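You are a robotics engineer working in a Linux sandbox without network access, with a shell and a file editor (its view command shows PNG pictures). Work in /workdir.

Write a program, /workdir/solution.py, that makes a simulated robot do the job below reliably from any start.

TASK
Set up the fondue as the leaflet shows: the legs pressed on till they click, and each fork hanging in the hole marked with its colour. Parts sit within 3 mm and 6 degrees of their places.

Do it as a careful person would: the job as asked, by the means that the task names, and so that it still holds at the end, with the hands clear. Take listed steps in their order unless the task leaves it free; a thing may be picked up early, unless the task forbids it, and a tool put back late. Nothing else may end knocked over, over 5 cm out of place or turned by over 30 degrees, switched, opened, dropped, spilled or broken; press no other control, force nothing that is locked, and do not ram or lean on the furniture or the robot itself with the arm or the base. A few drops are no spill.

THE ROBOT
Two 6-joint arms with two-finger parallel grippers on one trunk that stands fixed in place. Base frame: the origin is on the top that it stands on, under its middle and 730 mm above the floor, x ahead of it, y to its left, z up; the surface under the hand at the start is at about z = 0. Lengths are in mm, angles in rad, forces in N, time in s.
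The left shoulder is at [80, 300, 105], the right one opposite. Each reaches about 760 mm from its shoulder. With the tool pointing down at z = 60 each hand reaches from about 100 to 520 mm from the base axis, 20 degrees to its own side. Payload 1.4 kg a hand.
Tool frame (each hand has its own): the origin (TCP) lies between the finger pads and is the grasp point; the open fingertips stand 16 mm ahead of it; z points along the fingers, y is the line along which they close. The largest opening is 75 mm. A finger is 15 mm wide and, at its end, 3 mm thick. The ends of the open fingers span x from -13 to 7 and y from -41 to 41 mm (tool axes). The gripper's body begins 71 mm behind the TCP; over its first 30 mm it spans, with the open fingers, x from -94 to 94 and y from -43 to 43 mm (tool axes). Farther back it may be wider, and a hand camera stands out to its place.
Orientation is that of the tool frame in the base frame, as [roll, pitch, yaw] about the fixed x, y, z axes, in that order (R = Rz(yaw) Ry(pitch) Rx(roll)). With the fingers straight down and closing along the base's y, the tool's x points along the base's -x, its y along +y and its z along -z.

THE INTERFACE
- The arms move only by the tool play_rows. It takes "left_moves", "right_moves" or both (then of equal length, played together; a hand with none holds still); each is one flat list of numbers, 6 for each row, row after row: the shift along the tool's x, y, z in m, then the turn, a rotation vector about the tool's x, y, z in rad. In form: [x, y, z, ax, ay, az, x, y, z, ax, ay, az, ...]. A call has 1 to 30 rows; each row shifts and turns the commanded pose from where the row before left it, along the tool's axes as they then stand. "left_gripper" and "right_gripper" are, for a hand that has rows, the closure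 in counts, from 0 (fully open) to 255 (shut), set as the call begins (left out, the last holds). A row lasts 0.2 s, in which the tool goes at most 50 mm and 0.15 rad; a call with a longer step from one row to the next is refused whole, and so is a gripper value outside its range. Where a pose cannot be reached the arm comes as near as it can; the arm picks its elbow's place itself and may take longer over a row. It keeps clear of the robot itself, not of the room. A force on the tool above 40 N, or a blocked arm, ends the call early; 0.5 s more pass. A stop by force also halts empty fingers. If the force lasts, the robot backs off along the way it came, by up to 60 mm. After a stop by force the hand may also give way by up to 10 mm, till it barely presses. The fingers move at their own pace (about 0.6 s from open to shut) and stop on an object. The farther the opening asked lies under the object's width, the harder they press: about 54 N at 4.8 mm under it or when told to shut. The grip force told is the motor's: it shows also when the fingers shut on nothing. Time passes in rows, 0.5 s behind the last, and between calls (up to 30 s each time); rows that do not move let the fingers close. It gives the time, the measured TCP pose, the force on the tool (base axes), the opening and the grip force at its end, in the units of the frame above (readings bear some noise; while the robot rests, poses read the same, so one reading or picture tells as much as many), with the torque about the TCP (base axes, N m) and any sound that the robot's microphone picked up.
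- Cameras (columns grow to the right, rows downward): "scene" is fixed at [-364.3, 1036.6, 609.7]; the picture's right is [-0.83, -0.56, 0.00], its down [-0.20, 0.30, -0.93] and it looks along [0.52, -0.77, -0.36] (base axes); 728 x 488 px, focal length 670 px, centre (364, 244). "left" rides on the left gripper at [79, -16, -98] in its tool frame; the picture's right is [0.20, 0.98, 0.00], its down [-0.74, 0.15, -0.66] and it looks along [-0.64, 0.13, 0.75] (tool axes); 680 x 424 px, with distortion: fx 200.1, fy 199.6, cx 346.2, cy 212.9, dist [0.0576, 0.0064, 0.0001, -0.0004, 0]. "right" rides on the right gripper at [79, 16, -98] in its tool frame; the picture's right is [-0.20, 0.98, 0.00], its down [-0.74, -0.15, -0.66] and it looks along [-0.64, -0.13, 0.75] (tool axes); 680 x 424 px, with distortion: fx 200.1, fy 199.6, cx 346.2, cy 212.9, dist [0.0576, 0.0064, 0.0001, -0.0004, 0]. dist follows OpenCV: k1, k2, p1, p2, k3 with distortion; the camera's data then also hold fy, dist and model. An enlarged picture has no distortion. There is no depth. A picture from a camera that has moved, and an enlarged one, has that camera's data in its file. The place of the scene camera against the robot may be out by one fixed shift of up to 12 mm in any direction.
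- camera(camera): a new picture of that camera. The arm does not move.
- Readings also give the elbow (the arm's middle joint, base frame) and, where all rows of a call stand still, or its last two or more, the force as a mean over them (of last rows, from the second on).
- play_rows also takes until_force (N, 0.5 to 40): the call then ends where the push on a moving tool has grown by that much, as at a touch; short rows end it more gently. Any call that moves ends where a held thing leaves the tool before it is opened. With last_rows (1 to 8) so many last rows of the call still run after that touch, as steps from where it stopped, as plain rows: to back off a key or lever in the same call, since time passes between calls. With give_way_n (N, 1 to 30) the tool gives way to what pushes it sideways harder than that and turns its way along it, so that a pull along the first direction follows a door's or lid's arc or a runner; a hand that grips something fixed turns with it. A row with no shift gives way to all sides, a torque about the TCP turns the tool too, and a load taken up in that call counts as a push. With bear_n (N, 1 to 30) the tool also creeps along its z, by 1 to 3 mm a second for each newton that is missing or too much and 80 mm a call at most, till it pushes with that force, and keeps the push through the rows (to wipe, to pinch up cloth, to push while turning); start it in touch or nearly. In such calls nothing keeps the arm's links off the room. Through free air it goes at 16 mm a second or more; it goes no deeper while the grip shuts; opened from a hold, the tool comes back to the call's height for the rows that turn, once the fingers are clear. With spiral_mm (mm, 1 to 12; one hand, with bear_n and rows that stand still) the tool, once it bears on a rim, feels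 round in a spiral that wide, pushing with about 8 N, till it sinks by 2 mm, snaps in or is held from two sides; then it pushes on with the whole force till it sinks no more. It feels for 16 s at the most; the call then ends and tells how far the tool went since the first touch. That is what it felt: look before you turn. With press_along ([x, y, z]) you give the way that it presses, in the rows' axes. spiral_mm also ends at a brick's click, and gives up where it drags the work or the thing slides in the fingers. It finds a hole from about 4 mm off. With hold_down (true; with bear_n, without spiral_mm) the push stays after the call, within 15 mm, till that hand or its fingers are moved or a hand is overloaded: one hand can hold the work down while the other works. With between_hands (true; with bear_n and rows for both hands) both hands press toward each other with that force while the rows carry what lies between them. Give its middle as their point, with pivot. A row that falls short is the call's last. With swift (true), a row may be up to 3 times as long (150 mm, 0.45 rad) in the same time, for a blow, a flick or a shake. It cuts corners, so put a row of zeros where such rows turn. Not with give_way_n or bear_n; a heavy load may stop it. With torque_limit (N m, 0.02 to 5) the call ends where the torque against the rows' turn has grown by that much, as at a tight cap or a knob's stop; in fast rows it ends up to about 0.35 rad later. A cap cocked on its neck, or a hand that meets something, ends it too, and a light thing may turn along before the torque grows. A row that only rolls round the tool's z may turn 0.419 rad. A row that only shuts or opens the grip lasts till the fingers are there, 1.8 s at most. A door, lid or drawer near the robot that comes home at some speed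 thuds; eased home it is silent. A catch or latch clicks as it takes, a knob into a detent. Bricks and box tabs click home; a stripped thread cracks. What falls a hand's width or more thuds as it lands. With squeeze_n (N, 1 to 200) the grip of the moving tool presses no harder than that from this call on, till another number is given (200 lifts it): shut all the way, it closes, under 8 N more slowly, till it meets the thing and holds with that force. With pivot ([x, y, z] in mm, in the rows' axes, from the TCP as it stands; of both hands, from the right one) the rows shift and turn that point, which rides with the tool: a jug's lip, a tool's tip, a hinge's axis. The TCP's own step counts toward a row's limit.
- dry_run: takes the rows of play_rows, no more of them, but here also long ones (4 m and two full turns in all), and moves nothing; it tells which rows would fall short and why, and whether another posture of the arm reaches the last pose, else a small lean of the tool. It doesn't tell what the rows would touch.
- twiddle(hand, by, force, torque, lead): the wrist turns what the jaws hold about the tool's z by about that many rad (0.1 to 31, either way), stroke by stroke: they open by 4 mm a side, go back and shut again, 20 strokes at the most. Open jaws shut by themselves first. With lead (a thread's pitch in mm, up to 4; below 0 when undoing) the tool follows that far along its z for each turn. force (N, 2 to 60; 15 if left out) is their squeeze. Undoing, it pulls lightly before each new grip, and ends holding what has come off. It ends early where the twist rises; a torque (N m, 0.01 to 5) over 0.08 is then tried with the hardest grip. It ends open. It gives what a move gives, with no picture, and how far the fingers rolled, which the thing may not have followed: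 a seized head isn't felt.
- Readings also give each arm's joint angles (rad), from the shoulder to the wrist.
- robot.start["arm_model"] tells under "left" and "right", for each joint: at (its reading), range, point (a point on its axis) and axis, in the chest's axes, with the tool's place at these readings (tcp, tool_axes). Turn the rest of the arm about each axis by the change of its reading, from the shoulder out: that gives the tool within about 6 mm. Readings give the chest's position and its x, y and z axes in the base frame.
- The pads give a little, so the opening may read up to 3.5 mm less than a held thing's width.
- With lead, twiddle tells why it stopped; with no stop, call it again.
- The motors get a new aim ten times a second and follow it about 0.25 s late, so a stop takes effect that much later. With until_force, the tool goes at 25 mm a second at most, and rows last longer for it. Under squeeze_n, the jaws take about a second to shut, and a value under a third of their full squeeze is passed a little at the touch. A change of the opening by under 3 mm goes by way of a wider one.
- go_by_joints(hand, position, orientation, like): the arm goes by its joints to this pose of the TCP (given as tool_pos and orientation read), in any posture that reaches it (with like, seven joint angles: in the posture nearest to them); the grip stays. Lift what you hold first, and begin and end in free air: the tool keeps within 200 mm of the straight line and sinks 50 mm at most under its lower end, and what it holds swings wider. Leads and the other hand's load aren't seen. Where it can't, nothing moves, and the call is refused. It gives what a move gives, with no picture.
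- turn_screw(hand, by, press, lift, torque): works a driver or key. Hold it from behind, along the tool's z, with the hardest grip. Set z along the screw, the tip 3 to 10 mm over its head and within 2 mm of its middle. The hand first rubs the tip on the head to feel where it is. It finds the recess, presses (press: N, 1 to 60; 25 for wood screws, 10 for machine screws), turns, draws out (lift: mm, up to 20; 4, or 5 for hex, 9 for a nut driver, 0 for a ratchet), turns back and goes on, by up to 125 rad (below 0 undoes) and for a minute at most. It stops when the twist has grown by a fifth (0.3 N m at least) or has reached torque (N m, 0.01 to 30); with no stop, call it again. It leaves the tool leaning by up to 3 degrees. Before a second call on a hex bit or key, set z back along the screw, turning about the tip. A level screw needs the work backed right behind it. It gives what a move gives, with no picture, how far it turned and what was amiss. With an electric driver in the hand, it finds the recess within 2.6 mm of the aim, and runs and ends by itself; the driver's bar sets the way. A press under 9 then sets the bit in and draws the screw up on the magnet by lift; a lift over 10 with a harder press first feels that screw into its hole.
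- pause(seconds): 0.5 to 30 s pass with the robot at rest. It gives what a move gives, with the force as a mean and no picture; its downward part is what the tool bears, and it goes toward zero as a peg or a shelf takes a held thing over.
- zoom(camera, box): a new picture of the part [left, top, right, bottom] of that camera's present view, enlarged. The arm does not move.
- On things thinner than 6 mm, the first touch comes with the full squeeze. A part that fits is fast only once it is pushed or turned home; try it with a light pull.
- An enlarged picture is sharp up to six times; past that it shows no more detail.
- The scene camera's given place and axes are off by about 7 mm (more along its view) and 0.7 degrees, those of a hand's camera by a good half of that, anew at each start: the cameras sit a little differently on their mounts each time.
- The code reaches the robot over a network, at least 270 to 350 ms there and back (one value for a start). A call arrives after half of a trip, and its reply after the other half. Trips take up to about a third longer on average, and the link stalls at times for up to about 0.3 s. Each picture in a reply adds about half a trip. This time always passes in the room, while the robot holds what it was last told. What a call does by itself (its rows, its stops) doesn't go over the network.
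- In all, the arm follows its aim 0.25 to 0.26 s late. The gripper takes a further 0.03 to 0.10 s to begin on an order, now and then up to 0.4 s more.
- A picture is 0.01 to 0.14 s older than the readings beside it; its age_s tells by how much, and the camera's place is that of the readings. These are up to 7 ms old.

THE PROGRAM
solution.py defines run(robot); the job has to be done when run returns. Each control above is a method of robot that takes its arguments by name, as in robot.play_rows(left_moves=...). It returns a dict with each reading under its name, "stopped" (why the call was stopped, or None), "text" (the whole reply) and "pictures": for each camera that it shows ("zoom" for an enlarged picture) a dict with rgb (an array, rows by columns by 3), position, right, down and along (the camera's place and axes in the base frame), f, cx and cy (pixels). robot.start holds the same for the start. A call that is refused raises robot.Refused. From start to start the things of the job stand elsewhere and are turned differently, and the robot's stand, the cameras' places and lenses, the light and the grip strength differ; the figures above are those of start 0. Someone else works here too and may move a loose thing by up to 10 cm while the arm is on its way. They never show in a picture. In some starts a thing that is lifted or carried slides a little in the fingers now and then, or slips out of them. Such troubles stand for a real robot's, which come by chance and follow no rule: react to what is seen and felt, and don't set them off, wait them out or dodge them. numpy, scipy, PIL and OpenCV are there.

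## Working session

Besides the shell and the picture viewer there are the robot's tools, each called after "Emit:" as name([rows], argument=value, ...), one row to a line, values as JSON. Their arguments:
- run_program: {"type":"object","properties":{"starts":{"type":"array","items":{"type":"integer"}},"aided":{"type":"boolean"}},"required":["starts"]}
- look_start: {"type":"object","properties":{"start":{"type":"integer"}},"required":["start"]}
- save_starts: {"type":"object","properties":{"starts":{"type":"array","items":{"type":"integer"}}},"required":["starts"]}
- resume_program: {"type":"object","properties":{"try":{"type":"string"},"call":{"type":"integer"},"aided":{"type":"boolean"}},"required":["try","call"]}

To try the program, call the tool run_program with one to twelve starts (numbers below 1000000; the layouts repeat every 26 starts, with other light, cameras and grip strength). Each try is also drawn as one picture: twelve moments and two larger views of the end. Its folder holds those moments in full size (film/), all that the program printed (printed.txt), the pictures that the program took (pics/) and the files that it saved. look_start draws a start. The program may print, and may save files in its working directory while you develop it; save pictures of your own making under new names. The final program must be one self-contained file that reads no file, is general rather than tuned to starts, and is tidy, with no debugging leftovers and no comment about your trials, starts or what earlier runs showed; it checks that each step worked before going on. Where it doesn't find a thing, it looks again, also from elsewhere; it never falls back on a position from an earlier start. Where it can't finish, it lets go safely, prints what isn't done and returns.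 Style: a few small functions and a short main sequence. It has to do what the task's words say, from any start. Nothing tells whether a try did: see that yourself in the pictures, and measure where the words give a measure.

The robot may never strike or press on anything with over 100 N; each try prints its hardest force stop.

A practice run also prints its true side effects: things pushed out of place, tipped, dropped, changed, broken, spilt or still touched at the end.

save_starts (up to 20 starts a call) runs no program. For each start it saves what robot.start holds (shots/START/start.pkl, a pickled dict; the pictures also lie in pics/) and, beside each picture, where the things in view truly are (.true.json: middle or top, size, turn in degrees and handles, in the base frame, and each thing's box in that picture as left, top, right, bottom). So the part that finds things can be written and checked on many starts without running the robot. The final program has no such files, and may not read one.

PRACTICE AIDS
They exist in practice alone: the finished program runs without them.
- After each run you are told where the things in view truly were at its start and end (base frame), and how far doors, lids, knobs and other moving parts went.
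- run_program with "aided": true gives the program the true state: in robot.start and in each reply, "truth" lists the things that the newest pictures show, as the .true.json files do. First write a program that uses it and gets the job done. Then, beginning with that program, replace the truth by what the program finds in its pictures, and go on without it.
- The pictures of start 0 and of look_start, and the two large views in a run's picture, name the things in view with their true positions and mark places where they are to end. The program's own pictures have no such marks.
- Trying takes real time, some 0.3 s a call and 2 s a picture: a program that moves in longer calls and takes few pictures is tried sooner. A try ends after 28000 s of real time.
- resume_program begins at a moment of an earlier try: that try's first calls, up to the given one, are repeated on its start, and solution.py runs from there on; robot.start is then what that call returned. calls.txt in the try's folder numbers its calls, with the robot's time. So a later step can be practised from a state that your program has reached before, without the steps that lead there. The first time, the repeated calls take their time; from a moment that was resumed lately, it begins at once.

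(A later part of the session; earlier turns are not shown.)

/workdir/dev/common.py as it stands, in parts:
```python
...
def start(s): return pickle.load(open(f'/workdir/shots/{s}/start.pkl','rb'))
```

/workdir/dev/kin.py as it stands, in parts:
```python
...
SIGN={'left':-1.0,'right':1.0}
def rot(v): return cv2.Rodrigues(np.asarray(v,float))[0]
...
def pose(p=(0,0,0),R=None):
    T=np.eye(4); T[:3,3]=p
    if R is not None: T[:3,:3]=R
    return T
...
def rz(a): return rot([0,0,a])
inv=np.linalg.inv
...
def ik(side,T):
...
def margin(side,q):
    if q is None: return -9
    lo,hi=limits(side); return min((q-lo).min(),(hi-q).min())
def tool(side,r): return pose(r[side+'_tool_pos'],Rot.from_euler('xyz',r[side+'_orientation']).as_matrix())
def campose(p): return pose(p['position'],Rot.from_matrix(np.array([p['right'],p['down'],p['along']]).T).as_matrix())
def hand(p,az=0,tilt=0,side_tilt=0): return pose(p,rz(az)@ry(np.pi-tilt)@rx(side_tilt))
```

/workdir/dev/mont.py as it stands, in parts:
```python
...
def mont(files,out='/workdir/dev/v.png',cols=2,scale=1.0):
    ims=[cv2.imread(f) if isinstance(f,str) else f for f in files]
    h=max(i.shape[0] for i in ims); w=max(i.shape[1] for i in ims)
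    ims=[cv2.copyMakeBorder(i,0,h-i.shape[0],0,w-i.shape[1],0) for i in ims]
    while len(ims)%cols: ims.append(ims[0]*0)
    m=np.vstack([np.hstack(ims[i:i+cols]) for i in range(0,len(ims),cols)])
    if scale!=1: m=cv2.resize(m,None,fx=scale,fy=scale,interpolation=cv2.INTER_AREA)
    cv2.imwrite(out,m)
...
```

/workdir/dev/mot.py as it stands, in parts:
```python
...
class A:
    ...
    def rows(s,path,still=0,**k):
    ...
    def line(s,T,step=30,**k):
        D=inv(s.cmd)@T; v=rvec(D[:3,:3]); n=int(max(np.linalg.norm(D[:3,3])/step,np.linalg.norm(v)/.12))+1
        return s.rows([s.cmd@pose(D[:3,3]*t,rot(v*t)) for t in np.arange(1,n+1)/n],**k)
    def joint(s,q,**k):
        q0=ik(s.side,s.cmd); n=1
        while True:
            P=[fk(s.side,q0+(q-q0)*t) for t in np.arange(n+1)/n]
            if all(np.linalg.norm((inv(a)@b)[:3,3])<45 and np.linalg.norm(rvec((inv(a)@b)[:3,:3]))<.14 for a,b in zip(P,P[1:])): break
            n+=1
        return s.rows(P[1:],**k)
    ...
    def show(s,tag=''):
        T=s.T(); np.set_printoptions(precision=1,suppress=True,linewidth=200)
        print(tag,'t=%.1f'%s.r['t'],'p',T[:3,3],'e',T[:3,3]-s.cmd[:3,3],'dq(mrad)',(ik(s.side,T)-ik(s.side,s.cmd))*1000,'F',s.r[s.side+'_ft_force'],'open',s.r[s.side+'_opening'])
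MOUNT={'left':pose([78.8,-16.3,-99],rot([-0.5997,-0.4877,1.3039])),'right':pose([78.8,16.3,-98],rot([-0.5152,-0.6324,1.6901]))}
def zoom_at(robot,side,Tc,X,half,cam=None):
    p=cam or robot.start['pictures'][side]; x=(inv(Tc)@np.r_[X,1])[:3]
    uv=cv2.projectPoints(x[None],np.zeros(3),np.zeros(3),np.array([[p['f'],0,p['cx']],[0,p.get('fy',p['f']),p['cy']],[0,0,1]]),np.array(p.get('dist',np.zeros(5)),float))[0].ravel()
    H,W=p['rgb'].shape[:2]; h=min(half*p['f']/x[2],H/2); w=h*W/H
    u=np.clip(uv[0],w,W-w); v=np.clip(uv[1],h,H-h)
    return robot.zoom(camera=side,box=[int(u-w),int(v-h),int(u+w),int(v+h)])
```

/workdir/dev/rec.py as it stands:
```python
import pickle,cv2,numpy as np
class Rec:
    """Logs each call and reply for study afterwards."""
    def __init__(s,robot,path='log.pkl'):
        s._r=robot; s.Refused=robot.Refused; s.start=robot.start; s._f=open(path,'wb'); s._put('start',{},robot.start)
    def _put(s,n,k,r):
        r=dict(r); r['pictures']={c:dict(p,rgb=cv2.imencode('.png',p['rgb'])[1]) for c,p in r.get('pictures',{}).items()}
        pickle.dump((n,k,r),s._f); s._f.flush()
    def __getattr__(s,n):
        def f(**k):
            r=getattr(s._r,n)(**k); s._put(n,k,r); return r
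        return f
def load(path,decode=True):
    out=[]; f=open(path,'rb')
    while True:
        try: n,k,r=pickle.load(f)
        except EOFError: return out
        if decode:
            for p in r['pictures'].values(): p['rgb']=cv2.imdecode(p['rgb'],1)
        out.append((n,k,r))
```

```bash
cd /workdir; cat > solution.py <<'E'
import sys; sys.path.insert(0,'/workdir/dev')
from mot import *; from rec import Rec
def run(robot):
    robot=Rec(robot); tr={t['name']:t for t in robot.start['truth']}
    B=np.array(tr['fondue board']['centre']); arms={s:A(robot,s) for s in SIGN}
    sc=robot.start['pictures']['scene']
    def scz(X,half): 
        return zoom_at(robot,'scene',campose(sc),X,half)
    for s,a in arms.items():
        g=SIGN[s]; a.rows([],3); a.show('still'); a.rows([],3); a.show('still')
        a.joint(np.array([0,-.5,1.75,1.5,0,0]),still=2); a.show('up')
        a.joint(np.array([-g*.7,-.5,1.75,1.5,-g*.6,g*1.9]),still=2); a.show('park'); robot.camera(camera=s)
    for n in ('fondue board','pot ring','fondue pot'): scz(tr[n]['centre'],110)
    for n in ('burner cup','tea light'): scz(tr[n]['centre'],40)
    for n in ('fondue leg','fondue fork'): scz(np.mean([t['centre'] for t in robot.start['truth'] if t['name']==n],0),110)
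    rng=np.random.default_rng(0)
    for s,a in arms.items():
        g=SIGN[s]
        for y in (-.2,.3):
            a.joint(np.array([g*y,-.5,1.75,1.5,-g*.6,g*1.9]),still=2); a.show('survey'); p=robot.camera(camera=s)['pictures'][s]
            zoom_at(robot,s,campose(p),B,130)
        scz(a.T()[:3,3]-80*a.T()[:3,2],130)
        az=np.arctan2(B[1]+300*g,B[0]-60); n=0
        while n<10:
            T=hand(B*[1,1,0]+[rng.uniform(-90,0),rng.uniform(-60,60),rng.uniform(200,260)],az+rng.uniform(-1.8,1.8),rng.uniform(-.4,.5),rng.uniform(-.6,.6))
            C=T@MOUNT[s]; x=(inv(C)@np.r_[B,1])[:3]
            if margin(s,ik(s,T))<.05 or abs(x[0]/x[2])>.7 or not -.6<x[1]/x[2]<-.3: continue
            n+=1; a.joint(ik(s,T),still=2); a.show('view'); zoom_at(robot,s,a.T()@MOUNT[s],B,130)
            if n in (2,5): scz(a.T()[:3,3]-80*a.T()[:3,2],130)
        T=hand(B*[1,1,0]+[0,0,220],az,.5); a.joint(ik(s,T),still=2); a.show('base')
        for ax in range(3):
            for d in (1,1,1,1,2,-1,-1,-1,-1,-2,-2,-2,4):
                T=a.cmd.copy(); T[ax,3]+=d; a.line(T); a.show('step %d %+d'%(ax,d))
        for c in (100,200,255,0):
            a.rows([],4,**{s+'_gripper':c}); a.show('grip'); robot.zoom(camera=s,box=[170,110,520,328])
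        a.joint(np.array([-g*.7,-.5,1.75,1.5,-g*.6,g*1.9]),still=2)
E
```

```text
(no output)
```

Emit:
run_program(starts=[5], aided=true)

```text
start 5: the program ran to its end; ended at 243 s after 174 calls; force stops 0; side effects: none; picture: runs/005_start5/film.png
truly, at the start (base frame, mm): fondue board middle [233.0, 12.0, 14.0], turned -101.0 degrees; burner cup middle [15.0, -103.0, 10.0], turned -99.0 degrees; tea light middle [123.0, -216.0, 8.0], turned 71.0 degrees; pot ring middle [291.0, 245.0, 18.0], turned -92.0 degrees; fondue pot middle [331.0, -348.0, 35.0], turned -111.0 degrees; fondue fork middle [332.0, -159.0, 89.0], turned -87.0 degrees; fondue fork middle [244.0, -163.0, 89.0], turned -87.0 degrees; fondue fork middle [376.0, -157.0, 89.0], turned -87.0 degrees; fondue fork middle [288.0, -161.0, 89.0], turned -87.0 degrees; fondue leg middle [199.0, 400.0, 53.0], turned -95.0 degrees; fondue leg middle [245.0, 396.0, 53.0], turned -95.0 degrees; fondue leg middle [291.0, 392.0, 53.0], turned -95.0 degrees; fondue leg middle [337.0, 388.0, 53.0], turned -95.0 degrees; ring rest middle [291.0, 245.0, 7.0], turned -92.0 degrees; fork holder middle [310.0, -160.0, 43.0], turned 3.0 degrees; peg board middle [268.0, 394.0, 10.0], turned -5.0 degrees
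truly, at the end (base frame, mm): fondue board middle [233.0, 12.0, 14.0], turned -101.0 degrees; burner cup middle [15.0, -103.0, 10.0], turned -99.0 degrees; tea light middle [123.0, -216.0, 8.0], turned 71.0 degrees; pot ring middle [291.0, 245.0, 18.0], turned -92.0 degrees; fondue pot middle [331.0, -348.0, 35.0], turned -111.0 degrees; fondue fork middle [332.0, -159.0, 89.0], turned -87.0 degrees; fondue fork middle [244.0, -163.0, 89.0], turned -87.0 degrees; fondue fork middle [376.0, -157.0, 89.0], turned -87.0 degrees; fondue fork middle [288.0, -161.0, 89.0], turned -87.0 degrees; fondue leg middle [199.0, 400.0, 53.0], turned -95.0 degrees; fondue leg middle [245.0, 396.0, 53.0], turned -95.0 degrees; fondue leg middle [291.0, 392.0, 53.0], turned -95.0 degrees; fondue leg middle [337.0, 388.0, 53.0], turned -95.0 degrees; peg board middle [268.0, 394.0, 10.0], turned -5.0 degrees; ring rest middle [291.0, 245.0, 7.0], turned -92.0 degrees; light bulb middle [245.0, 505.0, 43.0], turned -90.0 degrees
3.1  8.7] F [1.8, 3.2, 3.4] open 75.1
step 1 -2 t=212.0 p [232.2   9.8 219.1] e [-0.8  1.8 -0.9] dq(mrad) [  4.8  11.5 -11.2   7.7   3.1   8.6] F [1.5, 5.4, 3.6] open 75.1
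step 1 +4 t=213.0 p [231.3  10.1 218.7] e [-1.7 -1.9 -1.3] dq(mrad) [ 1.3 -3.4  6.6  4.8  0.4  3.7] F [-0.7, -1.6, -1.9] open 75.1
step 2 +1 t=214.0 p [231.5  10.1 218.9] e [-1.5 -1.9 -2.1] dq(mrad) [ 0.8 -4.2 10.8  1.3  0.2  3.3] F [-0.5, -1.2, -2.9] open 75.1
step 2 +1 t=215.0 p [232.4  11.  221.1] e [-0.6 -1.  -0.9] dq(mrad) [-0.1 -4.8  8.8 -2.9  0.7  4.3] F [-1.4, -4.3, -4.9] open 75.1
step 2 +1 t=216.1 p [232.3  11.1 221.2] e [-0.7 -0.9 -1.8] dq(mrad) [ 0.4 -6.  13.8 -6.8  0.9  4.6] F [-2.2, -1.8, -3.6] open 75.1
step 2 +1 t=217.2 p [232.2  11.3 223.8] e [-0.8 -0.7 -0.2] dq(mrad) [ 0.7 -9.3 12.7 -8.4  0.2  3.2] F [-1.0, -2.6, -2.6] open 75.1
step 2 +2 t=218.2 p [231.8  11.1 226.8] e [-1.2 -0.9  0.8] dq(mrad) [  1.  -10.4  10.   -5.6  -0.7   3.4] F [-1.3, -3.1, -3.7] open 75.1
step 2 -1 t=219.2 p [231.8  11.1 226.8] e [-1.2 -0.9  1.8] dq(mrad) [ 1.  -8.9  4.1 -1.2 -0.7  3.4] F [-2.0, -1.7, -2.4] open 75.1
step 2 -1 t=220.3 p [231.9  11.1 226.8] e [-1.1 -0.9  2.8] dq(mrad) [ 0.7 -7.2 -2.   3.2 -0.8  3.2] F [-1.0, -1.3, -1.0] open 75.1
step 2 -1 t=221.3 p [231.9  11.1 226.8] e [-1.1 -0.9  3.8] dq(mrad) [ 0.7 -5.7 -7.8  7.6 -0.8  3.2] F [0.4, 0.4, 2.1] open 75.1
step 2 -1 t=222.3 p [232.1  11.3 225.8] e [-0.9 -0.7  3.8] dq(mrad) [ 0.4 -4.7 -8.9  7.6 -1.   2.9] F [0.1, 0.3, 2.2] open 75.1
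step 2 -2 t=223.3 p [232.1  11.4 222.7] e [-0.9 -0.6  2.7] dq(mrad) [ 1.1 -3.  -7.1  7.1  0.4  3.5] F [1.0, 1.8, 4.2] open 75.1
step 2 -2 t=224.4 p [232.   11.  219.3] e [-1.  -1.   1.3] dq(mrad) [ 0.8 -1.5 -4.4  8.   0.2  3.2] F [1.0, 1.8, 1.7] open 75.1
step 2 -2 t=225.5 p [232.7  11.2 216.5] e [-0.3 -0.8  0.5] dq(mrad) [-0.6  1.4 -4.9  7.5  0.5  3.8] F [1.0, 2.0, 1.3] open 75.1
step 2 +4 t=226.7 p [231.8  10.8 216.5] e [-1.2 -1.2 -3.5] dq(mrad) [ 1.1 -3.  15.5 -4.4  0.8  4.5] F [-0.9, -1.6, -2.2] open 75.1
grip t=228.6 p [232.3  11.4 217.6] e [-0.7 -0.6 -2.4] dq(mrad) [ 1.7 -2.6 11.6 -5.   2.8  4.1] F [-0.7, -1.0, -2.6] open 45.9
grip t=230.9 p [232.   11.  219.2] e [-1.  -1.  -0.8] dq(mrad) [ 0.8 -2.4  4.7  1.7  0.2  3.2] F [-1.3, -2.3, -2.3] open 16.0
grip t=233.2 p [232.2  11.  219.3] e [-0.8 -1.  -0.7] dq(mrad) [ 0.2 -1.9  3.7  2.2 -0.1  2.8] F [-1.1, -3.4, -2.1] open 0.0
grip t=236.0 p [232.5  11.  219.4] e [-0.5 -1.  -0.6] dq(mrad) [-0.4 -1.1  2.5  2.6  0.6  4. ] F [-0.6, -1.5, -2.5] open 75.1
```

```bash
cd /workdir/dev; head -62 ../runs/005_start5/printed.txt | cut -c1-150 | sed 's/open.*//;s/dq(mrad)//;s/  */ /g'; python3 -c "
from rec import *; from mont import mont
L=load('../runs/005_start5/log.pkl')
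P=[(i,n,k.get('camera'),p) for i,(n,k,r) in enumerate(L) for p in r['pictures'].values()]
print([(j,c,n[0]) for j,(i,n,c,p) in enumerate(P)])
mont([P[j][3]['rgb'][...,::-1] for j in (3,4,12,13,16,19)])
"
```

```text
still t=1.4 p [396. 295.2 121.3] e [ 0. -0.3 0. ] [-0.3 1. -1.3 1.2 1. -0.5] F [0.0, -0.9, -0.3] 
still t=2.8 p [396. 295.2 121.3] e [ 0. -0.3 0. ] [-0.3 1. -1.3 1.2 1. -0.5] F [0.1, -0.4, -0.4] 
up t=5.2 p [221.3 298.3 232.5] e [ 3.2 -1.7 0.5] [ -8.6 7.7 -4.6 -7.5 -1.1 -11.3] F [-0.3, -2.3, -0.5] 
park t=10.4 p [288.5 326.1 300.8] e [-0.8 0.6 -2. ] [ 0.1 -5.3 7.2 -6. -9.9 10.6] F [1.2, -1.9, -2.0] 
still t=12.4 p [ 396.6 -295.2 124.7] e [0. 0.2 0. ] [-0.1 -0. 0. -0. -1. 1.1] F [0.1, 0.2, 0.6] 
still t=13.9 p [ 396.6 -295.2 124.7] e [0. 0.2 0. ] [-0.1 -0. 0. -0. -1. 1.1] F [-0.1, -0.1, 0.0] 
up t=16.3 p [ 221.3 -298.5 234.5] e [3.2 1.5 2.5] [ 8.7 6.5 -12. -4.9 1.2 6.6] F [1.2, 0.2, 2.9] 
park t=21.4 p [ 289. -325.6 301.3] e [-0.3 -0.1 -1.5] [ 3. 0. 1.6 -1.2 8.7 -9. ] F [0.2, 1.4, -1.3] 
survey t=27.5 p [273.2 213. 303.6] e [-0.3 0.6 0.8] [10.8 1.7 -1. 5.1 11.3 12.2] F [1.4, 2.3, 2.4] 
survey t=30.6 p [203.5 120.3 303.9] e [-1.8 -0.5 1.1] [ 1.4 0.7 -2.2 8.3 11. 2.1] F [2.4, 1.7, 3.0] 
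view t=36.2 p [209.9 55.5 212.7] e [-0.1 1.3 4.4] [ 7.5 -7.4 -7.8 8. 6.8 -5.4] F [0.0, 0.3, 2.1] 
view t=39.5 p [181.3 23.5 206. ] e [ 0.2 1.1 -1.4] [ 5.4 -9.5 15. -11.9 5.9 9.1] F [0.3, 2.9, -3.5] 
view t=43.1 p [222.3 23.1 202.4] e [-1.4 1.1 -0. ] [ -2.6 -10. 10.3 -3.7 -5. -6.8] F [-3.1, 1.9, -3.6] 
view t=46.3 p [221.1 51.8 220.4] e [ 1.4 1.1 -3.1] [ 4.2 -3.4 16.1 -11.3 -5.6 -8.5] F [-0.4, 1.4, -3.5] 
view t=50.8 p [144.1 9.7 210.8] e [ 0. -0.3 -0.2] [ 8.7 6.7 -10.1 6.2 15.2 10.8] F [1.7, -3.4, 3.0] 
view t=58.1 p [219.3 60.5 204.6] e [-0.3 1.8 0.1] [ -3.5 -8.2 9.8 -4.3 -8. -12.5] F [-1.0, 2.1, -3.2] 
view t=60.4 p [196.1 -18.7 234.4] e [-0.2 4.5 -2.2] [ 4. -9.8 13.4 6.2 7.7 0.4] F [1.0, 3.4, -3.1] 
view t=63.0 p [176.2 49.5 231.4] e [ 0.2 -3.5 1.1] [ -8.4 5.1 -5.6 -7.4 -10.1 -0. ] F [-0.4, -1.9, 1.5] 
view t=68.1 p [155.9 -8.2 239.1] e [-1.7 4.5 -1.7] [-2.4 -9.1 12.9 7.6 -5.5 6.4] F [-2.7, 3.4, -3.4] 
view t=71.2 p [175.6 48.5 227.7] e [ 1.9 -2.5 0.4] [-5. 8.7 -9.3 -6. -8.1 8.7] F [0.4, -2.6, 2.4] 
base t=75.6 p [230.3 16.8 218.5] e [-2.7 4.8 -1.5] [ 2.7 -10.1 12.3 10.8 2.1 -8.5] F [-1.3, 2.9, -3.2] 
step 0 +1 t=76.6 p [231.5 16.3 218.6] e [-2.5 4.3 -1.4] [ 1.8 -8. 9.8 11.2 1.5 -5.7] F [-2.0, 3.3, -3.2] 
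step 0 +1 t=77.7 p [232.6 15.7 218.1] e [-2.4 3.7 -1.9] [ 0.9 -8.4 13. 6.4 0.6 -7.4] F [-2.1, 2.2, -3.4] 
step 0 +1 t=78.7 p [233.2 15.7 218.7] e [-2.8 3.7 -1.3] [-0.3 -7.5 9.2 10.3 0.9 -4.9] F [-3.8, 2.7, -3.5] 
step 0 +1 t=79.7 p [233.5 15.6 218.8] e [-3.5 3.6 -1.2] [ -3.3 -10.4 12.3 8. -1.6 -5.8] F [-2.8, 1.5, -1.8] 
step 0 +2 t=80.8 p [235.5 15. 219.2] e [-3.5 3. -0.8] [-4.9 -8. 8.3 9.7 -3.4 -7.1] F [-2.6, 3.1, -3.5] 
step 0 -1 t=81.8 p [235.5 15. 219.3] e [-2.5 3. -0.7] [-2. -7.8 8.3 7.5 -2. -4.6] F [-1.6, 1.9, -2.9] 
step 0 -1 t=82.8 p [235.3 14.9 219.3] e [-1.7 2.9 -0.7] [-0.4 -5.8 6.3 7.5 -2. -2.3] F [-1.0, 2.2, -1.2] 
step 0 -1 t=83.9 p [234.7 14.5 219.1] e [-1.3 2.5 -0.9] [ 0.9 -4. 5.3 6.7 0.8 0.6] F [-0.7, 1.1, -0.6] 
step 0 -1 t=84.9 p [234.3 14.2 219.1] e [-0.7 2.2 -0.9] [ 1.7 -1.8 3.1 6.8 1. 3.1] F [0.5, 1.3, -0.3] 
step 0 -2 t=85.9 p [233.6 14. 219.4] e [ 0.6 2. -0.6] [ 5.1 1.7 -1.8 8. 2.6 6. ] F [0.4, 1.1, 0.0] 
step 0 -2 t=87.0 p [232.3 13.5 219.7] e [ 1.3 1.5 -0.3] [ 6.5 5.1 -6.4 9.3 3.8 8.1] F [2.5, -0.8, 2.1] 
step 0 -2 t=88.0 p [230.1 12.3 219.5] e [ 1.1 0.3 -0.5] [ 4.5 6.3 -6.1 5.8 4.4 7.2] F [3.0, -3.4, 1.9] 
step 0 +4 t=89.1 p [231.7 12.8 219. ] e [-1.3 0.8 -1. ] [-1.4 1.4 0.3 6.3 1.3 -0.6] F [-0.2, 0.8, -1.0] 
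step 1 +1 t=90.1 p [232. 13. 219.1] e [-1. -0. -0.9] [-2.6 4.7 -3.5 6.8 -0.5 -1.6] F [-0.5, -1.1, 0.8] 
step 1 +1 t=91.2 p [232. 13.1 219. ] e [-1. -0.9 -1. ] [-4.5 7.5 -5.8 6.4 -2.6 -5.9] F [0.1, -2.0, 1.4] 
step 1 +1 t=92.2 p [232.8 14. 219.3] e [-0.2 -1. -0.7] [-2.3 9.8 -9.4 7.6 -1.6 -4. ] F [0.4, -2.7, 3.2] 
step 1 +1 t=93.3 p [232.3 15.1 219.4] e [-0.7 -0.9 -0.6] [-3.6 8.6 -8.5 8. -2.3 -5.2] F [0.5, -3.7, 2.8] 
step 1 +2 t=94.3 p [232.6 16.8 218.9] e [-0.4 -1.2 -1.1] [-4.7 9.4 -7.2 5.8 -5.4 -7. ] F [1.4, -3.7, 2.9] 
step 1 -1 t=95.3 p [232.6 16.7 218.9] e [-0.4 -0.3 -1.1] [-3.1 6.5 -4.4 5.8 -4.7 -5.6] F [0.8, -3.1, 2.1] 
step 1 -1 t=96.3 p [232.4 16.6 218.9] e [-0.6 0.6 -1.1] [-1.9 3.2 -1.1 5.9 -3.6 -3.7] F [-0.2, -1.4, 2.0] 
step 1 -1 t=97.4 p [232.3 16.5 218.9] e [-0.7 1.5 -1.1] [-0.6 0.1 1.9 5.9 -3. -2.5] F [1.0, -1.0, 1.4] 
step 1 -1 t=98.5 p [231.6 16.4 218.9] e [-1.4 2.4 -1.1] [-0.8 -4.1 6.2 5.9 -2.1 -0.9] F [-0.5, 0.3, -0.8] 
step 1 -2 t=99.5 p [231.2 16. 218.9] e [-1.8 4. -1.1] [ 0.8 -10.1 12.2 5.9 -1.3 0.5] F [-1.7, 2.8, -3.0] 
step 1 -2 t=100.5 p [231.7 14.4 218.9] e [-1.3 4.4 -1.1] [ 3.2 -10.5 12.6 5.9 0.8 4.3] F [-1.8, 4.2, -6.2] 
step 1 -2 t=101.6 p [231.9 13. 218.6] e [-1.1 5. -1.4] [ 4.8 -10.5 13.4 7.1 1.5 5.7] F [-1.2, 2.8, -2.8] 
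step 1 +4 t=102.6 p [232.5 13.9 218.6] e [-0.5 1.9 -1.4] [ 0.9 0.8 1.9 7.3 -1.3 0.6] F [1.9, -2.4, 1.7] 
step 2 +1 t=103.7 p [232.6 13.9 218.6] e [-0.4 1.9 -2.4] [ 1.2 -0.3 7.2 3.1 -1.1 0.8] F [-0.6, -0.1, -0.7] 
step 2 +1 t=104.7 p [232.7 14. 218.7] e [-0.3 2. -3.3] [ 1.7 -1.7 12.4 -0.7 -0.9 1.2] F [0.4, 0.2, -0.8] 
step 2 +1 t=105.7 p [232.4 13.5 219.1] e [-0.6 1.5 -3.9] [ 0.2 -3.4 17.3 -5.9 -0.7 1.7] F [-1.2, 3.0, -3.1] 
step 2 +1 t=106.8 p [233.1 12.8 222. ] e [ 0.1 0.8 -2. ] [ 0.8 -4.2 12.3 -7.1 -1.4 0.4] F [-1.8, 2.1, -2.6] 
step 2 +2 t=107.8 p [232.8 13.2 224.4] e [-0.2 1.2 -1.6] [ 0.6 -7.6 14.7 -8.2 -1.4 0.3] F [-0.8, 1.9, -3.1] 
step 2 -1 t=108.8 p [232.8 13.2 224.5] e [-0.2 1.2 -0.5] [ 0.6 -6. 8.5 -3.5 -1.4 0.3] F [-0.7, 0.3, -1.9] 
step 2 -1 t=109.9 p [232.8 13.2 224.4] e [-0.2 1.2 0.4] [ 0.6 -4.7 3.4 0.3 -1.4 0.3] F [0.0, 0.9, -0.5] 
step 2 -1 t=111.0 p [232.8 13.2 224.4] e [-0.2 1.2 1.4] [ 0.6 -3.3 -2.2 4.6 -1.4 0.3] F [0.5, -1.2, 0.3] 
step 2 -1 t=112.1 p [232.7 13.2 224.2] e [-0.3 1.2 2.2] [ 0.3 -2.4 -6.5 7.9 -1.6 0. ] F [1.7, -0.8, 2.6] 
step 2 -2 t=113.2 p [232.7 13.4 220.6] e [-0.3 1.4 0.6] [ 0.6 -0.4 -3.4 7.8 -1.4 0.3] F [0.9, -1.8, 2.0] 
step 2 -2 t=114.2 p [233.1 13.1 219. ] e [0.1 1.1 1. ] [ 1.3 3.8 -9.9 12.1 -1.1 0.9] F [2.0, -4.2, 4.1] 
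step 2 -2 t=115.2 p [233. 13.1 215.2] e [ 0. 1.1 -0.8] [ 1. 6.2 -6.3 11.1 -1.3 0.6] F [1.6, -3.1, 3.2] 
step 2 +4 t=116.3 p [233.1 13.3 215.2] e [ 0.1 1.3 -4.8] [ 1.6 0.6 16.1 -5.6 -1. 1.2] F [-0.9, 1.8, -4.2] 
grip t=118.1 p [233. 12.5 216.5] e [ 0. 0.5 -3.5] [ 1.5 1.7 10.4 -4.1 1.2 -0.7] F [-1.2, -0.2, -2.2] 
grip t=120.5 p [232.8 12.4 216.7] e [-0.2 0.4 -3.3] [ 1. -0.1 12. -5.9 1.9 0.6] F [-0.4, 1.8, -2.1] 
[(0, None, 's'), (1, None, 's'), (2, None, 's'), (3, 'left', 'c'), (4, 'right', 'c'), (5, 'scene', 'z'), (6, 'scene', 'z'), (7, 'scene', 'z'), (8, 'scene', 'z'), (9, 'scene', 'z'), (10, 'scene', 'z'), (11, 'scene', 'z'), (12, 'left', 'c'), (13, 'left', 'z'), (14, 'left', 'c'), (15, 'left', 'z'), (16, 'scene', 'z'), (17, 'left', 'z'), (18, 'left', 'z'), (19, 'scene', 'z'), (20, 'left', 'z'), (21, 'left', 'z'), (22, 'left', 'z'), (23, 'scene', 'z'), (24, 'left', 'z'), (25, 'left', 'z'), (26, 'left', 'z'), (27, 'left', 'z'), (28, 'left', 'z'), (29, 'left', 'z'), (30, 'left', 'z'), (31, 'left', 'z'), (32, 'left', 'z'), (33, 'right', 'c'), (34, 'right', 'z'), (35, 'right', 'c'), (36, 'right', 'z'), (37, 'scene', 'z'), (38, 'right', 'z'), (39, 'right', 'z'), (40, 'scene', 'z'), (41, 'right', 'z'), (42, 'right', 'z'), (43, 'right', 'z'), (44, 'scene', 'z'), (45, 'right', 'z'), (46, 'right', 'z'), (47, 'right', 'z'), (48, 'right', 'z'), (49, 'right', 'z'), (50, 'right', 'z'), (51, 'right', 'z'), (52, 'right', 'z'), (53, 'right', 'z')]
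```

View /workdir/dev/v.png

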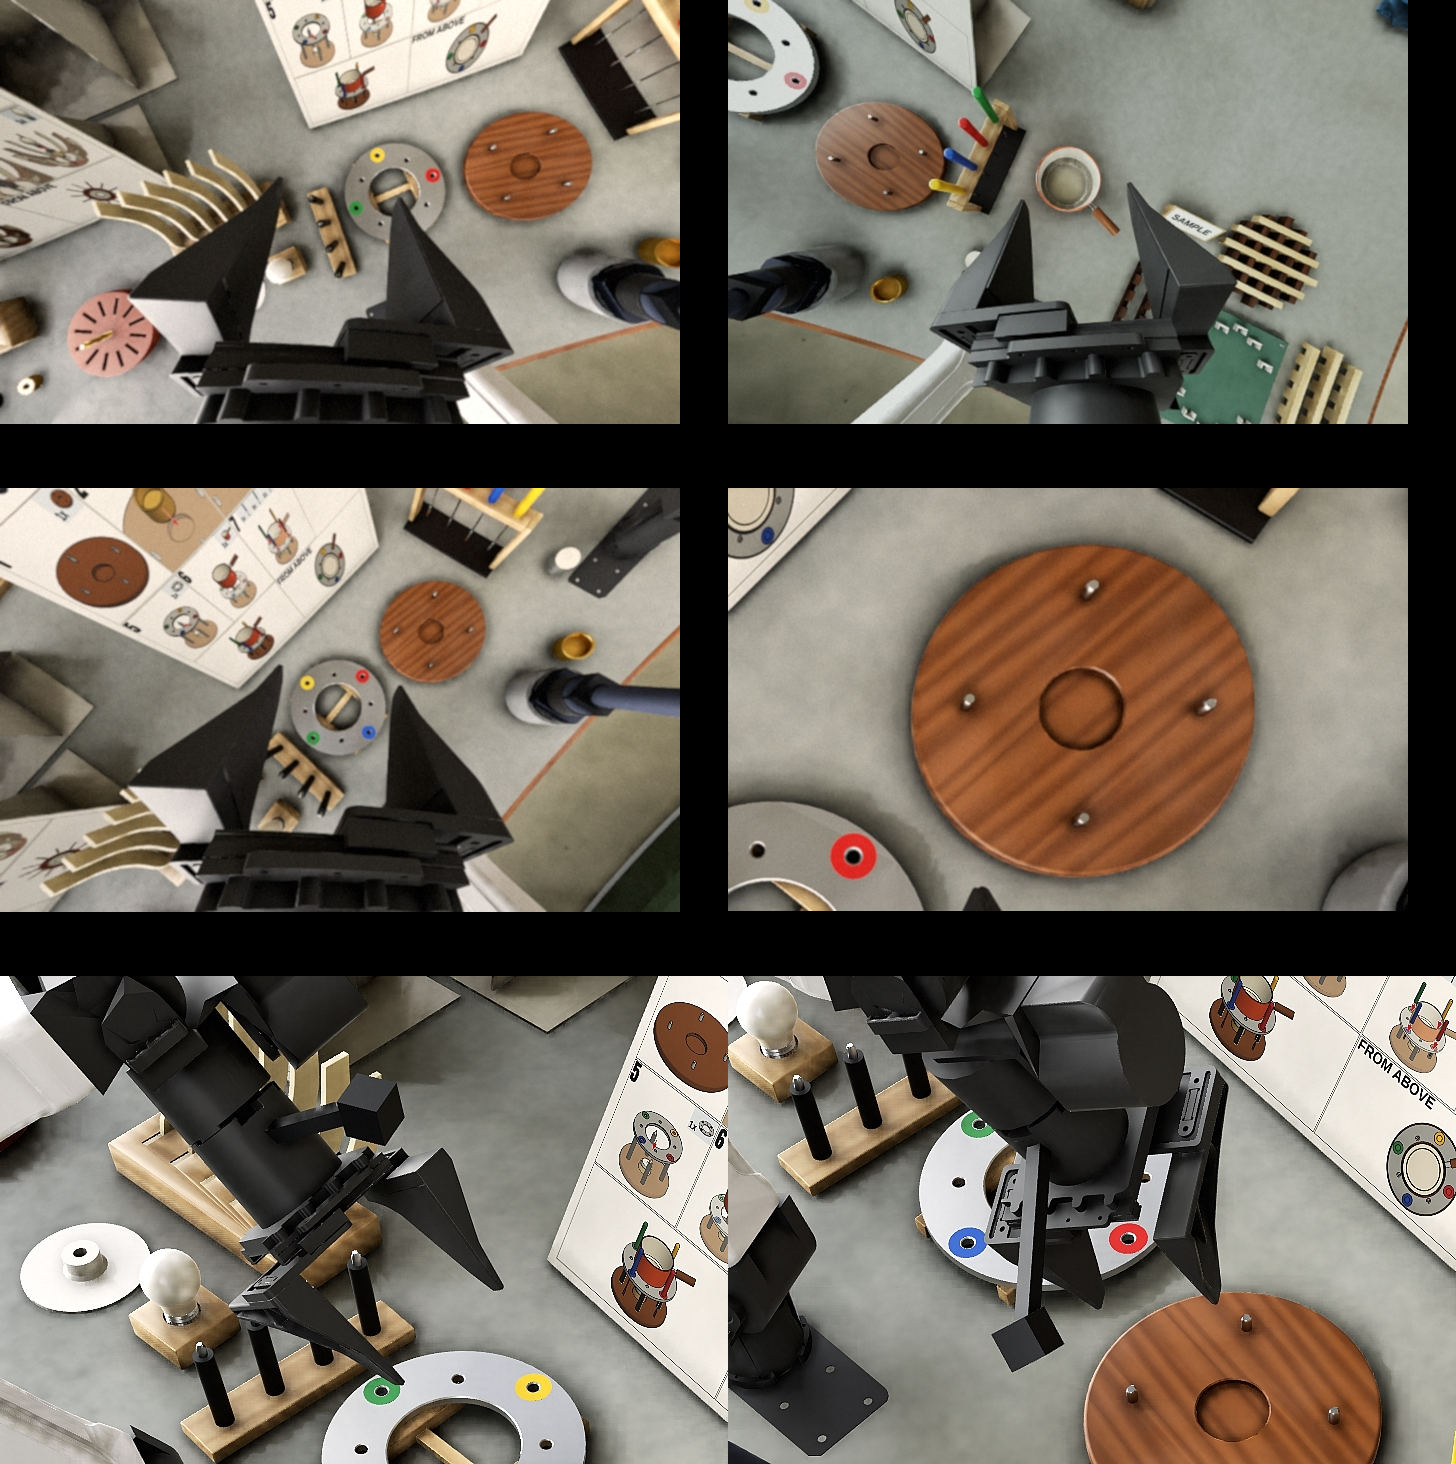

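```bash
cd /workdir/dev; cat > vis0.py <<'E'
from kin import *
import json
from scipy.optimize import least_squares
from scipy.ndimage import gaussian_filter1d
class View:
    def __init__(s,p):
        s.rgb=p['rgb']; s.f=np.array([p['f'],p.get('fy',p['f'])]); s.c=np.array([p['cx'],p['cy']])-.5; s.k=np.array(p.get('dist',np.zeros(5)),float); s.T=campose(p)
    def proj(s,X,T=None):
        T=s.T if T is None else T
        x=(np.asarray(X,float)-T[:3,3])@T[:3,:3]; u=x[...,:2]/x[...,2:]; r=(u*u).sum(-1,keepdims=True)
        return u*(1+s.k[0]*r+s.k[1]*r*r)*s.f+s.c
    def plane(s,uv,z):
        u=(np.asarray(uv,float)-s.c)/s.f; d=np.concatenate([u,np.ones(u.shape[:-1]+(1,))],-1)@s.T[:3,:3].T
        return s.T[:3,3]+d*((z-s.T[2,3])/d[...,2:])
def fileview(f):
    p=json.load(open(f+'.json')); p['rgb']=cv2.imread(f+'.png')[...,::-1].copy(); return View(p)
def circle(r,z,c=(0,0),n=90):
    a=np.arange(n)*2*np.pi/n; return np.c_[c[0]+r*np.cos(a),c[1]+r*np.sin(a),np.full(n,z)]
def ap(T,X): return X@T[:3,:3].T+T[:3,3]
def draw(v,sets,box=None,k=1,T=None):
    im=v.rgb[...,::-1].copy(); x0=y0=0
    if box is not None: x0,y0,x1,y1=[int(b) for b in box]; im=im[y0:y1,x0:x1]
    im=cv2.resize(im,None,fx=k,fy=k,interpolation=cv2.INTER_CUBIC)
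    for X in sets:
        for u in (v.proj(X,T)-[x0,y0]+.5)*k-.5:
            u=np.round(u).astype(int)
            if 0<=u[0]<im.shape[1] and 0<=u[1]<im.shape[0]: im[u[1],u[0]]=(0,255,0)
    return im
def edges(v,img,uv,n,L,pol=0):
    t=np.arange(-L-3,L+3.01,.5); P=(uv[:,None]+n[:,None]*t[:,None]).astype(np.float32)
    pr=cv2.remap(img,P[...,0],P[...,1],cv2.INTER_LINEAR,borderMode=cv2.BORDER_REPLICATE)
    g=gaussian_filter1d(pr,1.5,axis=1,order=1)
    g=np.linalg.norm(g,axis=2) if g.ndim==3 else (g*pol if pol else abs(g))
    i=g[:,6:-6].argmax(1)+6; r=np.arange(len(i)); a,b,c=g[r,i-1],g[r,i],g[r,i+1]
    d=t[i]+.5*np.clip((a-c)/(2*(a-2*b+c)-1e-9),-1,1); return uv+n*d[:,None],b
def normals(uv):
    t=np.roll(uv,-1,0)-np.roll(uv,1,0); n=np.c_[t[:,1],-t[:,0]]; n/=np.linalg.norm(n,axis=1)[:,None]
    return n*np.sign(((uv-uv.mean(0))*n).sum())
E
cat > g1.py <<'E'
from vis0 import *; from mont import mont; from rec import load
np.set_printoptions(precision=2,suppress=True)
L=load('../runs/005_start5/log.pkl'); P=[p for n,k,r in L for p in r['pictures'].values()]
out=[]
for v,c,yaw in ((fileview('../runs/004_start11/pics/006_zoom'),(295,339),-6),(View(P[6]),(291,245),-2)):
    hsv=cv2.cvtColor(v.rgb,cv2.COLOR_RGB2HSV); cs=[]
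    for h in (25,65,112,178):
        m=((abs((hsv[...,0].astype(int)-h+90)%180-90)<(5 if h in(25,178) else 12))&(hsv[...,1]>120)&(hsv[...,2]>(170 if h==25 else 70))).astype(np.uint8)
        n,l,st,ce=cv2.connectedComponentsWithStats(m); cs.append(ce[1+st[1:,4].argmax()])
    T0=pose([*c,21],rz(np.radians(yaw)))
    x=least_squares(lambda x:(v.proj(ap(T0@pose(x[:3],rot(x[3:])),circle(80,0,n=4)))-cs).ravel(),np.zeros(6)).x
    def model(x):
        T=T0@pose(x[:3],rot(x[3:6])); g=x[6:]
        S=[circle(96,0,n=200)]+[circle(g[1],0,c,40) for c in circle(g[0],0,n=4)]+[circle(g[3],0,c,30) for c in circle(g[2],0,n=8)[1::2]]+[circle(g[4],0)]
        return [ap(T,s) for s in S]
    x=np.r_[x,80,13,68,5,49]
    for Lr in (14,8,5,3,2,2):
        U=[v.proj(s) for s in model(x)]; n=np.vstack([normals(u) for u in U]); e,b=edges(v,v.rgb.astype(np.float32),np.vstack(U),n,Lr)
        r=least_squares(lambda x:((v.proj(np.vstack(model(x)))-e)*n).sum(1),x,loss='cauchy',f_scale=Lr/5); x=r.x
    print(x,np.median(abs(r.fun))); out.append(draw(v,model(x),k=2))
mont(out[:1],cols=1)
E
python3 g1.py
```

```text
[ 0.41  0.35  2.03 -0.    0.   -0.01 80.13 13.83 67.28  5.21 49.85] 0.11931742329093788
[-9.64  2.56 23.11  0.   -0.    0.01 80.15 13.84 67.27  5.13 49.78] 0.14268987025106528
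```

View /workdir/dev/v.png

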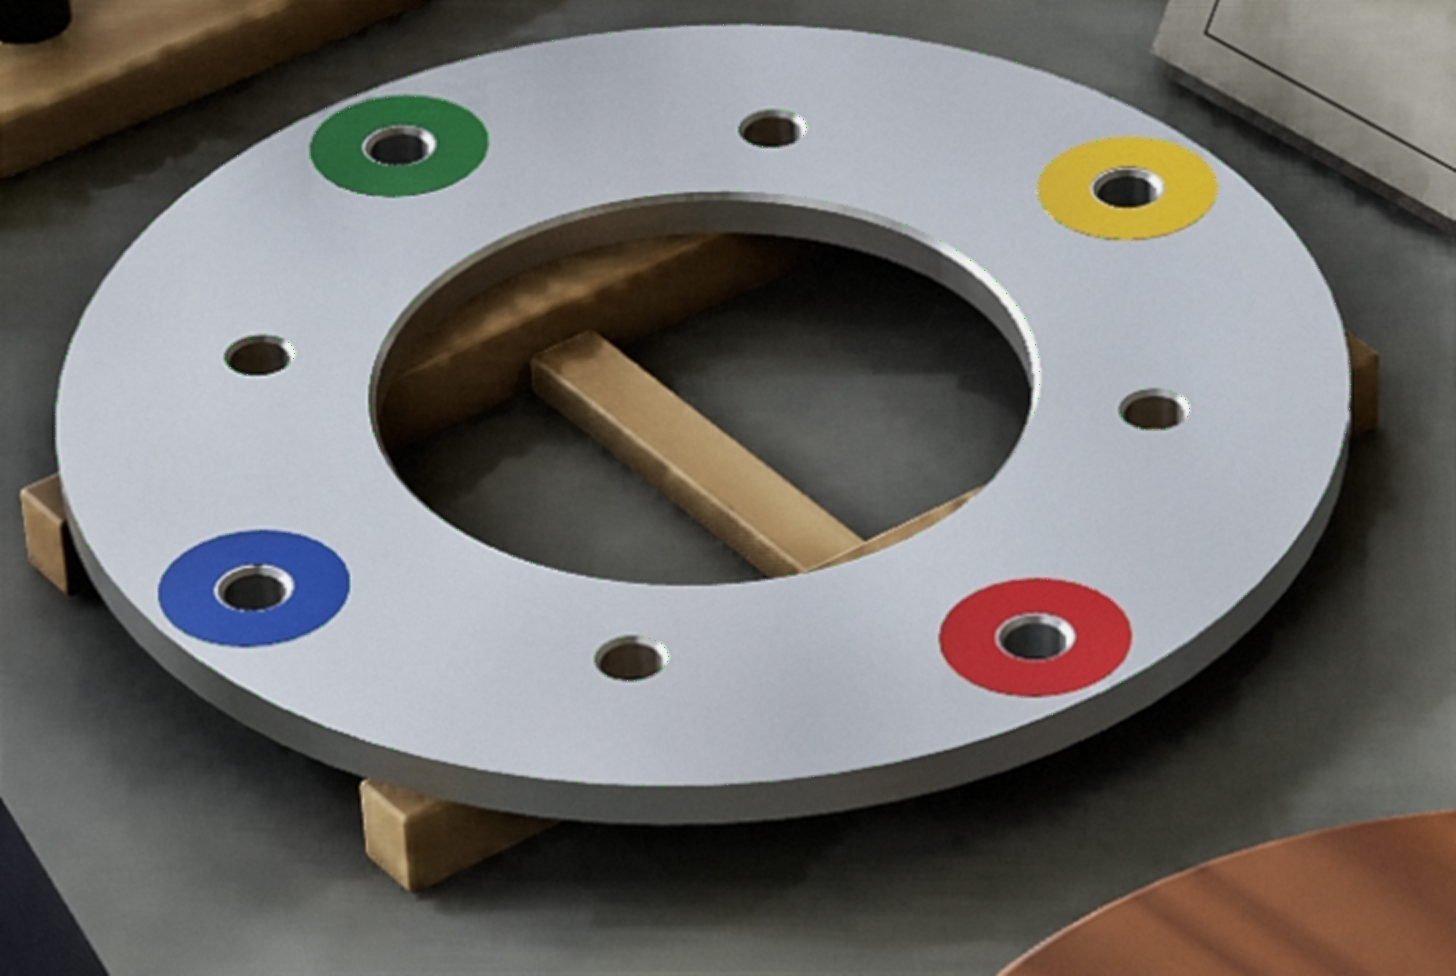

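```bash
cd /workdir; cat > solution.py <<'E'
import sys; sys.path.insert(0,'/workdir/dev')
from mot import *; from rec import Rec
def run(robot):
    robot=Rec(robot); TR=robot.start['truth']; tr={t['name']:t for t in TR}
    B=np.array(tr['fondue board']['centre']); arms={s:A(robot,s) for s in SIGN}
    sc=robot.start['pictures']['scene']; C=campose(sc)
    def scz(X,half): return zoom_at(robot,'scene',C,X,half)
    a=arms['left']; b=arms['right']
    for x in (a,b): x.joint(np.array([0,-.5,1.75,1.5,0,0]),still=1)
    rng=np.random.default_rng(0)
    for axis,grip in ((0,0),(0,255),(1,0)):
        best=None
        for i in range(3000):
            p=np.array([rng.uniform(250,380),rng.uniform(300,450),rng.uniform(230,300)]); d=p-C[:3,3]; d/=np.linalg.norm(d); d*=rng.choice([-1,1])
            z=np.cross(d,rng.normal(size=3)); z/=np.linalg.norm(z)
            if z[2]>0: continue
            R=np.c_[d,np.cross(z,d),z] if axis==0 else np.c_[np.cross(d,z),d,z]
            T=pose(p,R); m=margin('left',ik('left',T))
            if best is None or m>best[0]: best=(m,T)
        a.joint(ik('left',best[1]),still=4,left_gripper=grip); a.show(); scz(a.T()[:3,3]-90*a.T()[:3,2],130); scz(a.T()[:3,3]-20*a.T()[:3,2],55)
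    a.joint(np.array([0,-1.3,1.75,1.5,0,0]),still=1,left_gripper=0)
    scz(B,70); scz(np.mean([t['centre'] for t in TR if t['name']=='fondue leg'],0),60)
    F=np.mean([t['centre'] for t in TR if t['name']=='fondue fork'],0); scz(F,90)
    P=np.array(tr['fondue pot']['centre'])
    for X,half,az,dist,z in ((B,70,-1.2,60,75),):
        T=hand([X[0]-dist*np.cos(az),X[1]-dist*np.sin(az),200],az,.7); a.joint(ik('left',T)); T=T.copy(); T[2,3]=z; a.line(T,still=2); a.show()
        robot.camera(camera='left'); zoom_at(robot,'left',a.T()@MOUNT['left'],B,75); zoom_at(robot,'left',a.T()@MOUNT['left'],F,90); zoom_at(robot,'left',a.T()@MOUNT['left'],F-[0,0,40],50)
        T=T.copy(); T[2,3]=220; a.line(T)
    az=-.1
    T=hand([P[0]-40,P[1]-120,200],az,.75); b.joint(ik('right',T)); T=T.copy(); T[2,3]=120; b.line(T,still=2); b.show(); robot.camera(camera='right')
    for X,h in ((P,110),(tr['tea light']['centre'],40)): zoom_at(robot,'right',b.T()@MOUNT['right'],X,h)
E
```

```text
(no output)
```

Emit:
run_program(starts=[25], aided=true)

```text
start 25: the program crashed; ended at 34 s after 27 calls; force stops 0; side effects: none; picture: runs/006_start25/film.png
truly, at the start (base frame, mm): fondue board middle [270.0, 10.0, 14.0], turned -90.0 degrees; burner cup middle [156.0, -331.0, 10.0], turned 162.0 degrees; tea light middle [171.0, -239.0, 8.0], turned -83.0 degrees; pot ring middle [224.0, 223.0, 18.0], turned -89.0 degrees; fondue pot middle [327.0, -334.0, 35.0], turned 71.0 degrees; fondue fork middle [328.0, -154.0, 89.0], turned -90.0 degrees; fondue fork middle [240.0, -153.0, 89.0], turned -90.0 degrees; fondue fork middle [372.0, -154.0, 89.0], turned -90.0 degrees; fondue fork middle [284.0, -153.0, 89.0], turned -90.0 degrees; fondue leg middle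 [301.0, 394.0, 53.0], turned -88.0 degrees; fondue leg middle [347.0, 395.0, 53.0], turned -88.0 degrees; fondue leg middle [393.0, 396.0, 53.0], turned -88.0 degrees; fondue leg middle [439.0, 397.0, 53.0], turned -88.0 degrees; peg board middle [370.0, 396.0, 10.0], turned 2.0 degrees; fork holder middle [306.0, -154.0, 43.0], turned 0.0 degrees; lamp slat middle [404.0, 490.0, 71.0], turned 0.0 degrees
truly, at the end (base frame, mm): fondue board middle [270.0, 10.0, 14.0], turned -90.0 degrees; burner cup middle [156.0, -331.0, 10.0], turned 162.0 degrees; tea light middle [171.0, -239.0, 8.0], turned -83.0 degrees; pot ring middle [224.0, 223.0, 18.0], turned -89.0 degrees; fondue pot middle [327.0, -334.0, 35.0], turned 71.0 degrees; fondue fork middle [328.0, -154.0, 89.0], turned -90.0 degrees; fondue fork middle [240.0, -153.0, 89.0], turned -90.0 degrees; fondue fork middle [372.0, -154.0, 89.0], turned -90.0 degrees; fondue fork middle [284.0, -153.0, 89.0], turned -90.0 degrees; fondue leg middle [301.0, 394.0, 53.0], turned -88.0 degrees; fondue leg middle [347.0, 395.0, 53.0], turned -88.0 degrees; fondue leg middle [393.0, 396.0, 53.0], turned -88.0 degrees; fondue leg middle [439.0, 397.0, 53.0], turned -88.0 degrees; medium trivet bar middle [170.0, -540.0, 9.0], turned 0.0 degrees; sample sign middle [390.0, -595.0, 20.0], turned -90.0 degrees; long trivet bar middle [170.0, -585.0, 9.0], turned 0.0 degrees
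 t=8.4 p [374.8 429.7 235. ] e [ 0.4 -0.6  2.3] dq(mrad) [  1.1  -0.7 -14.3  12.7  10.6  -5.5] F [0.3, -0.4, 2.2] open 75.0
 t=11.9 p [303.6 448.4 243. ] e [ 0.2 -0.3  2.4] dq(mrad) [ -4.2   9.5 -14.2  15.2 -10.8  -8.9] F [2.0, -2.2, 1.9] open 0.0
 t=17.3 p [292.2 443.7 277. ] e [ 0.7 -1.7  0.3] dq(mrad) [-8.3  2.9 -4.9  7.1 -1.5  4.8] F [0.6, -0.1, 1.9] open 75.0
left hand out of reach, approached as far as the arm can row 1 (row 1: joint 4 at its end (1 is at the shoulder); short by 7.0 mm and 0.052 rad)
left hand out of reach, approached as far as the arm can row 4 (row 4: joint 2 at its end (1 is at the shoulder); short by 14.0 mm and 0.0 rad)
 t=25.1 p [118.3 293.4 207.4] e [-130.   227.5  132.4] dq(mrad) [3877.9 -224.9 -107.6 2127.4 -261.1 2780.8] F [-1.8, 0.5, 2.0] open 75.0
left hand out of reach, approached as far as the arm can row 4 (row 4: joint 4 at its end (1 is at the shoulder); short by 31.0 mm and 0.0 rad)
 t=32.3 p [ 288.6 -455.5  121.2] e [ 1.6 -1.5  1.2] dq(mrad) [-1.8  9.2 -9.5  1.1 -5.1 -7.1] F [-0.1, -1.7, 2.1] open 75.0
Traceback (most recent call last):
  File "solution.py", line 31, in run
    for X,h in ((P,110),(tr['tea light']['centre'],40)): zoom_at(robot,'right',b.T()@MOUNT['right'],X,h)
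                                                         ~~~~~~~^^^^^^^^^^^^^^^^^^^^^^^^^^^^^^^^^^^^^^^^
  File "/workdir/dev/mot.py", line 36, in zoom_at
    return robot.zoom(camera=side,box=[int(u-w),int(v-h),int(u+w),int(v+h)])
           ~~~~~~~~~~^^^^^^^^^^^^^^^^^^^^^^^^^^^^^^^^^^^^^^^^^^^^^^^^^^^^^^^
  File "/workdir/dev/rec.py", line 11, in f
    r=getattr(s._r,n)(**k); s._put(n,k,r); return r
Refused: 1115 is not a number from 0 to 424
```

```bash
cd /workdir/dev; cat > g2.py <<'E'
from vis0 import *; from mont import mont; from rec import load
L=load('../runs/006_start25/log.pkl'); P=[]
for n,k,r in L:
    if 't' in r: last=r
    for p in r['pictures'].values(): P.append((p,last))
out=[]
for j,ax in ((3,1),(5,1),(7,0)):
  for jj,rng,k in ((j,(-120,120,-200,40),2),(j+1,(-60,60,-80,40),4)):
    v=View(P[jj][0]); T=tool('left',P[jj][1])
    a,z=np.meshgrid(np.arange(rng[0],rng[1],1/k),np.arange(rng[2],rng[3],1/k)); X=np.zeros(a.shape+(3,)); X[...,ax]=a; X[...,2]=z
    if ax==1: X[...,0]=-15
    u=v.proj(ap(T,X)).astype(np.float32); im=cv2.remap(v.rgb[...,::-1].copy(),u[...,0],u[...,1],cv2.INTER_LINEAR); im=(255*(im/255)**.5).astype(np.uint8)
    for g in range(-200,200,20):
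        x=(g-rng[0])*k; y=(g-rng[2])*k
        if 0<=x<480: im[::4,x]=(0,255,0); cv2.putText(im,str(g),(x,10),0,.35,(0,0,255))
        if 0<=y<480: im[y,::4]=(0,255,0); cv2.putText(im,str(g),(0,y),0,.35,(0,0,255))
    out.append(im)
mont(out[::2]+out[1::2],cols=3)
print(len(P)); mont([P[j][0]['rgb'][...,::-1] for j in (9,10,11,17)],out='v1.png')
E
python3 g2.py
```

```text
18
```

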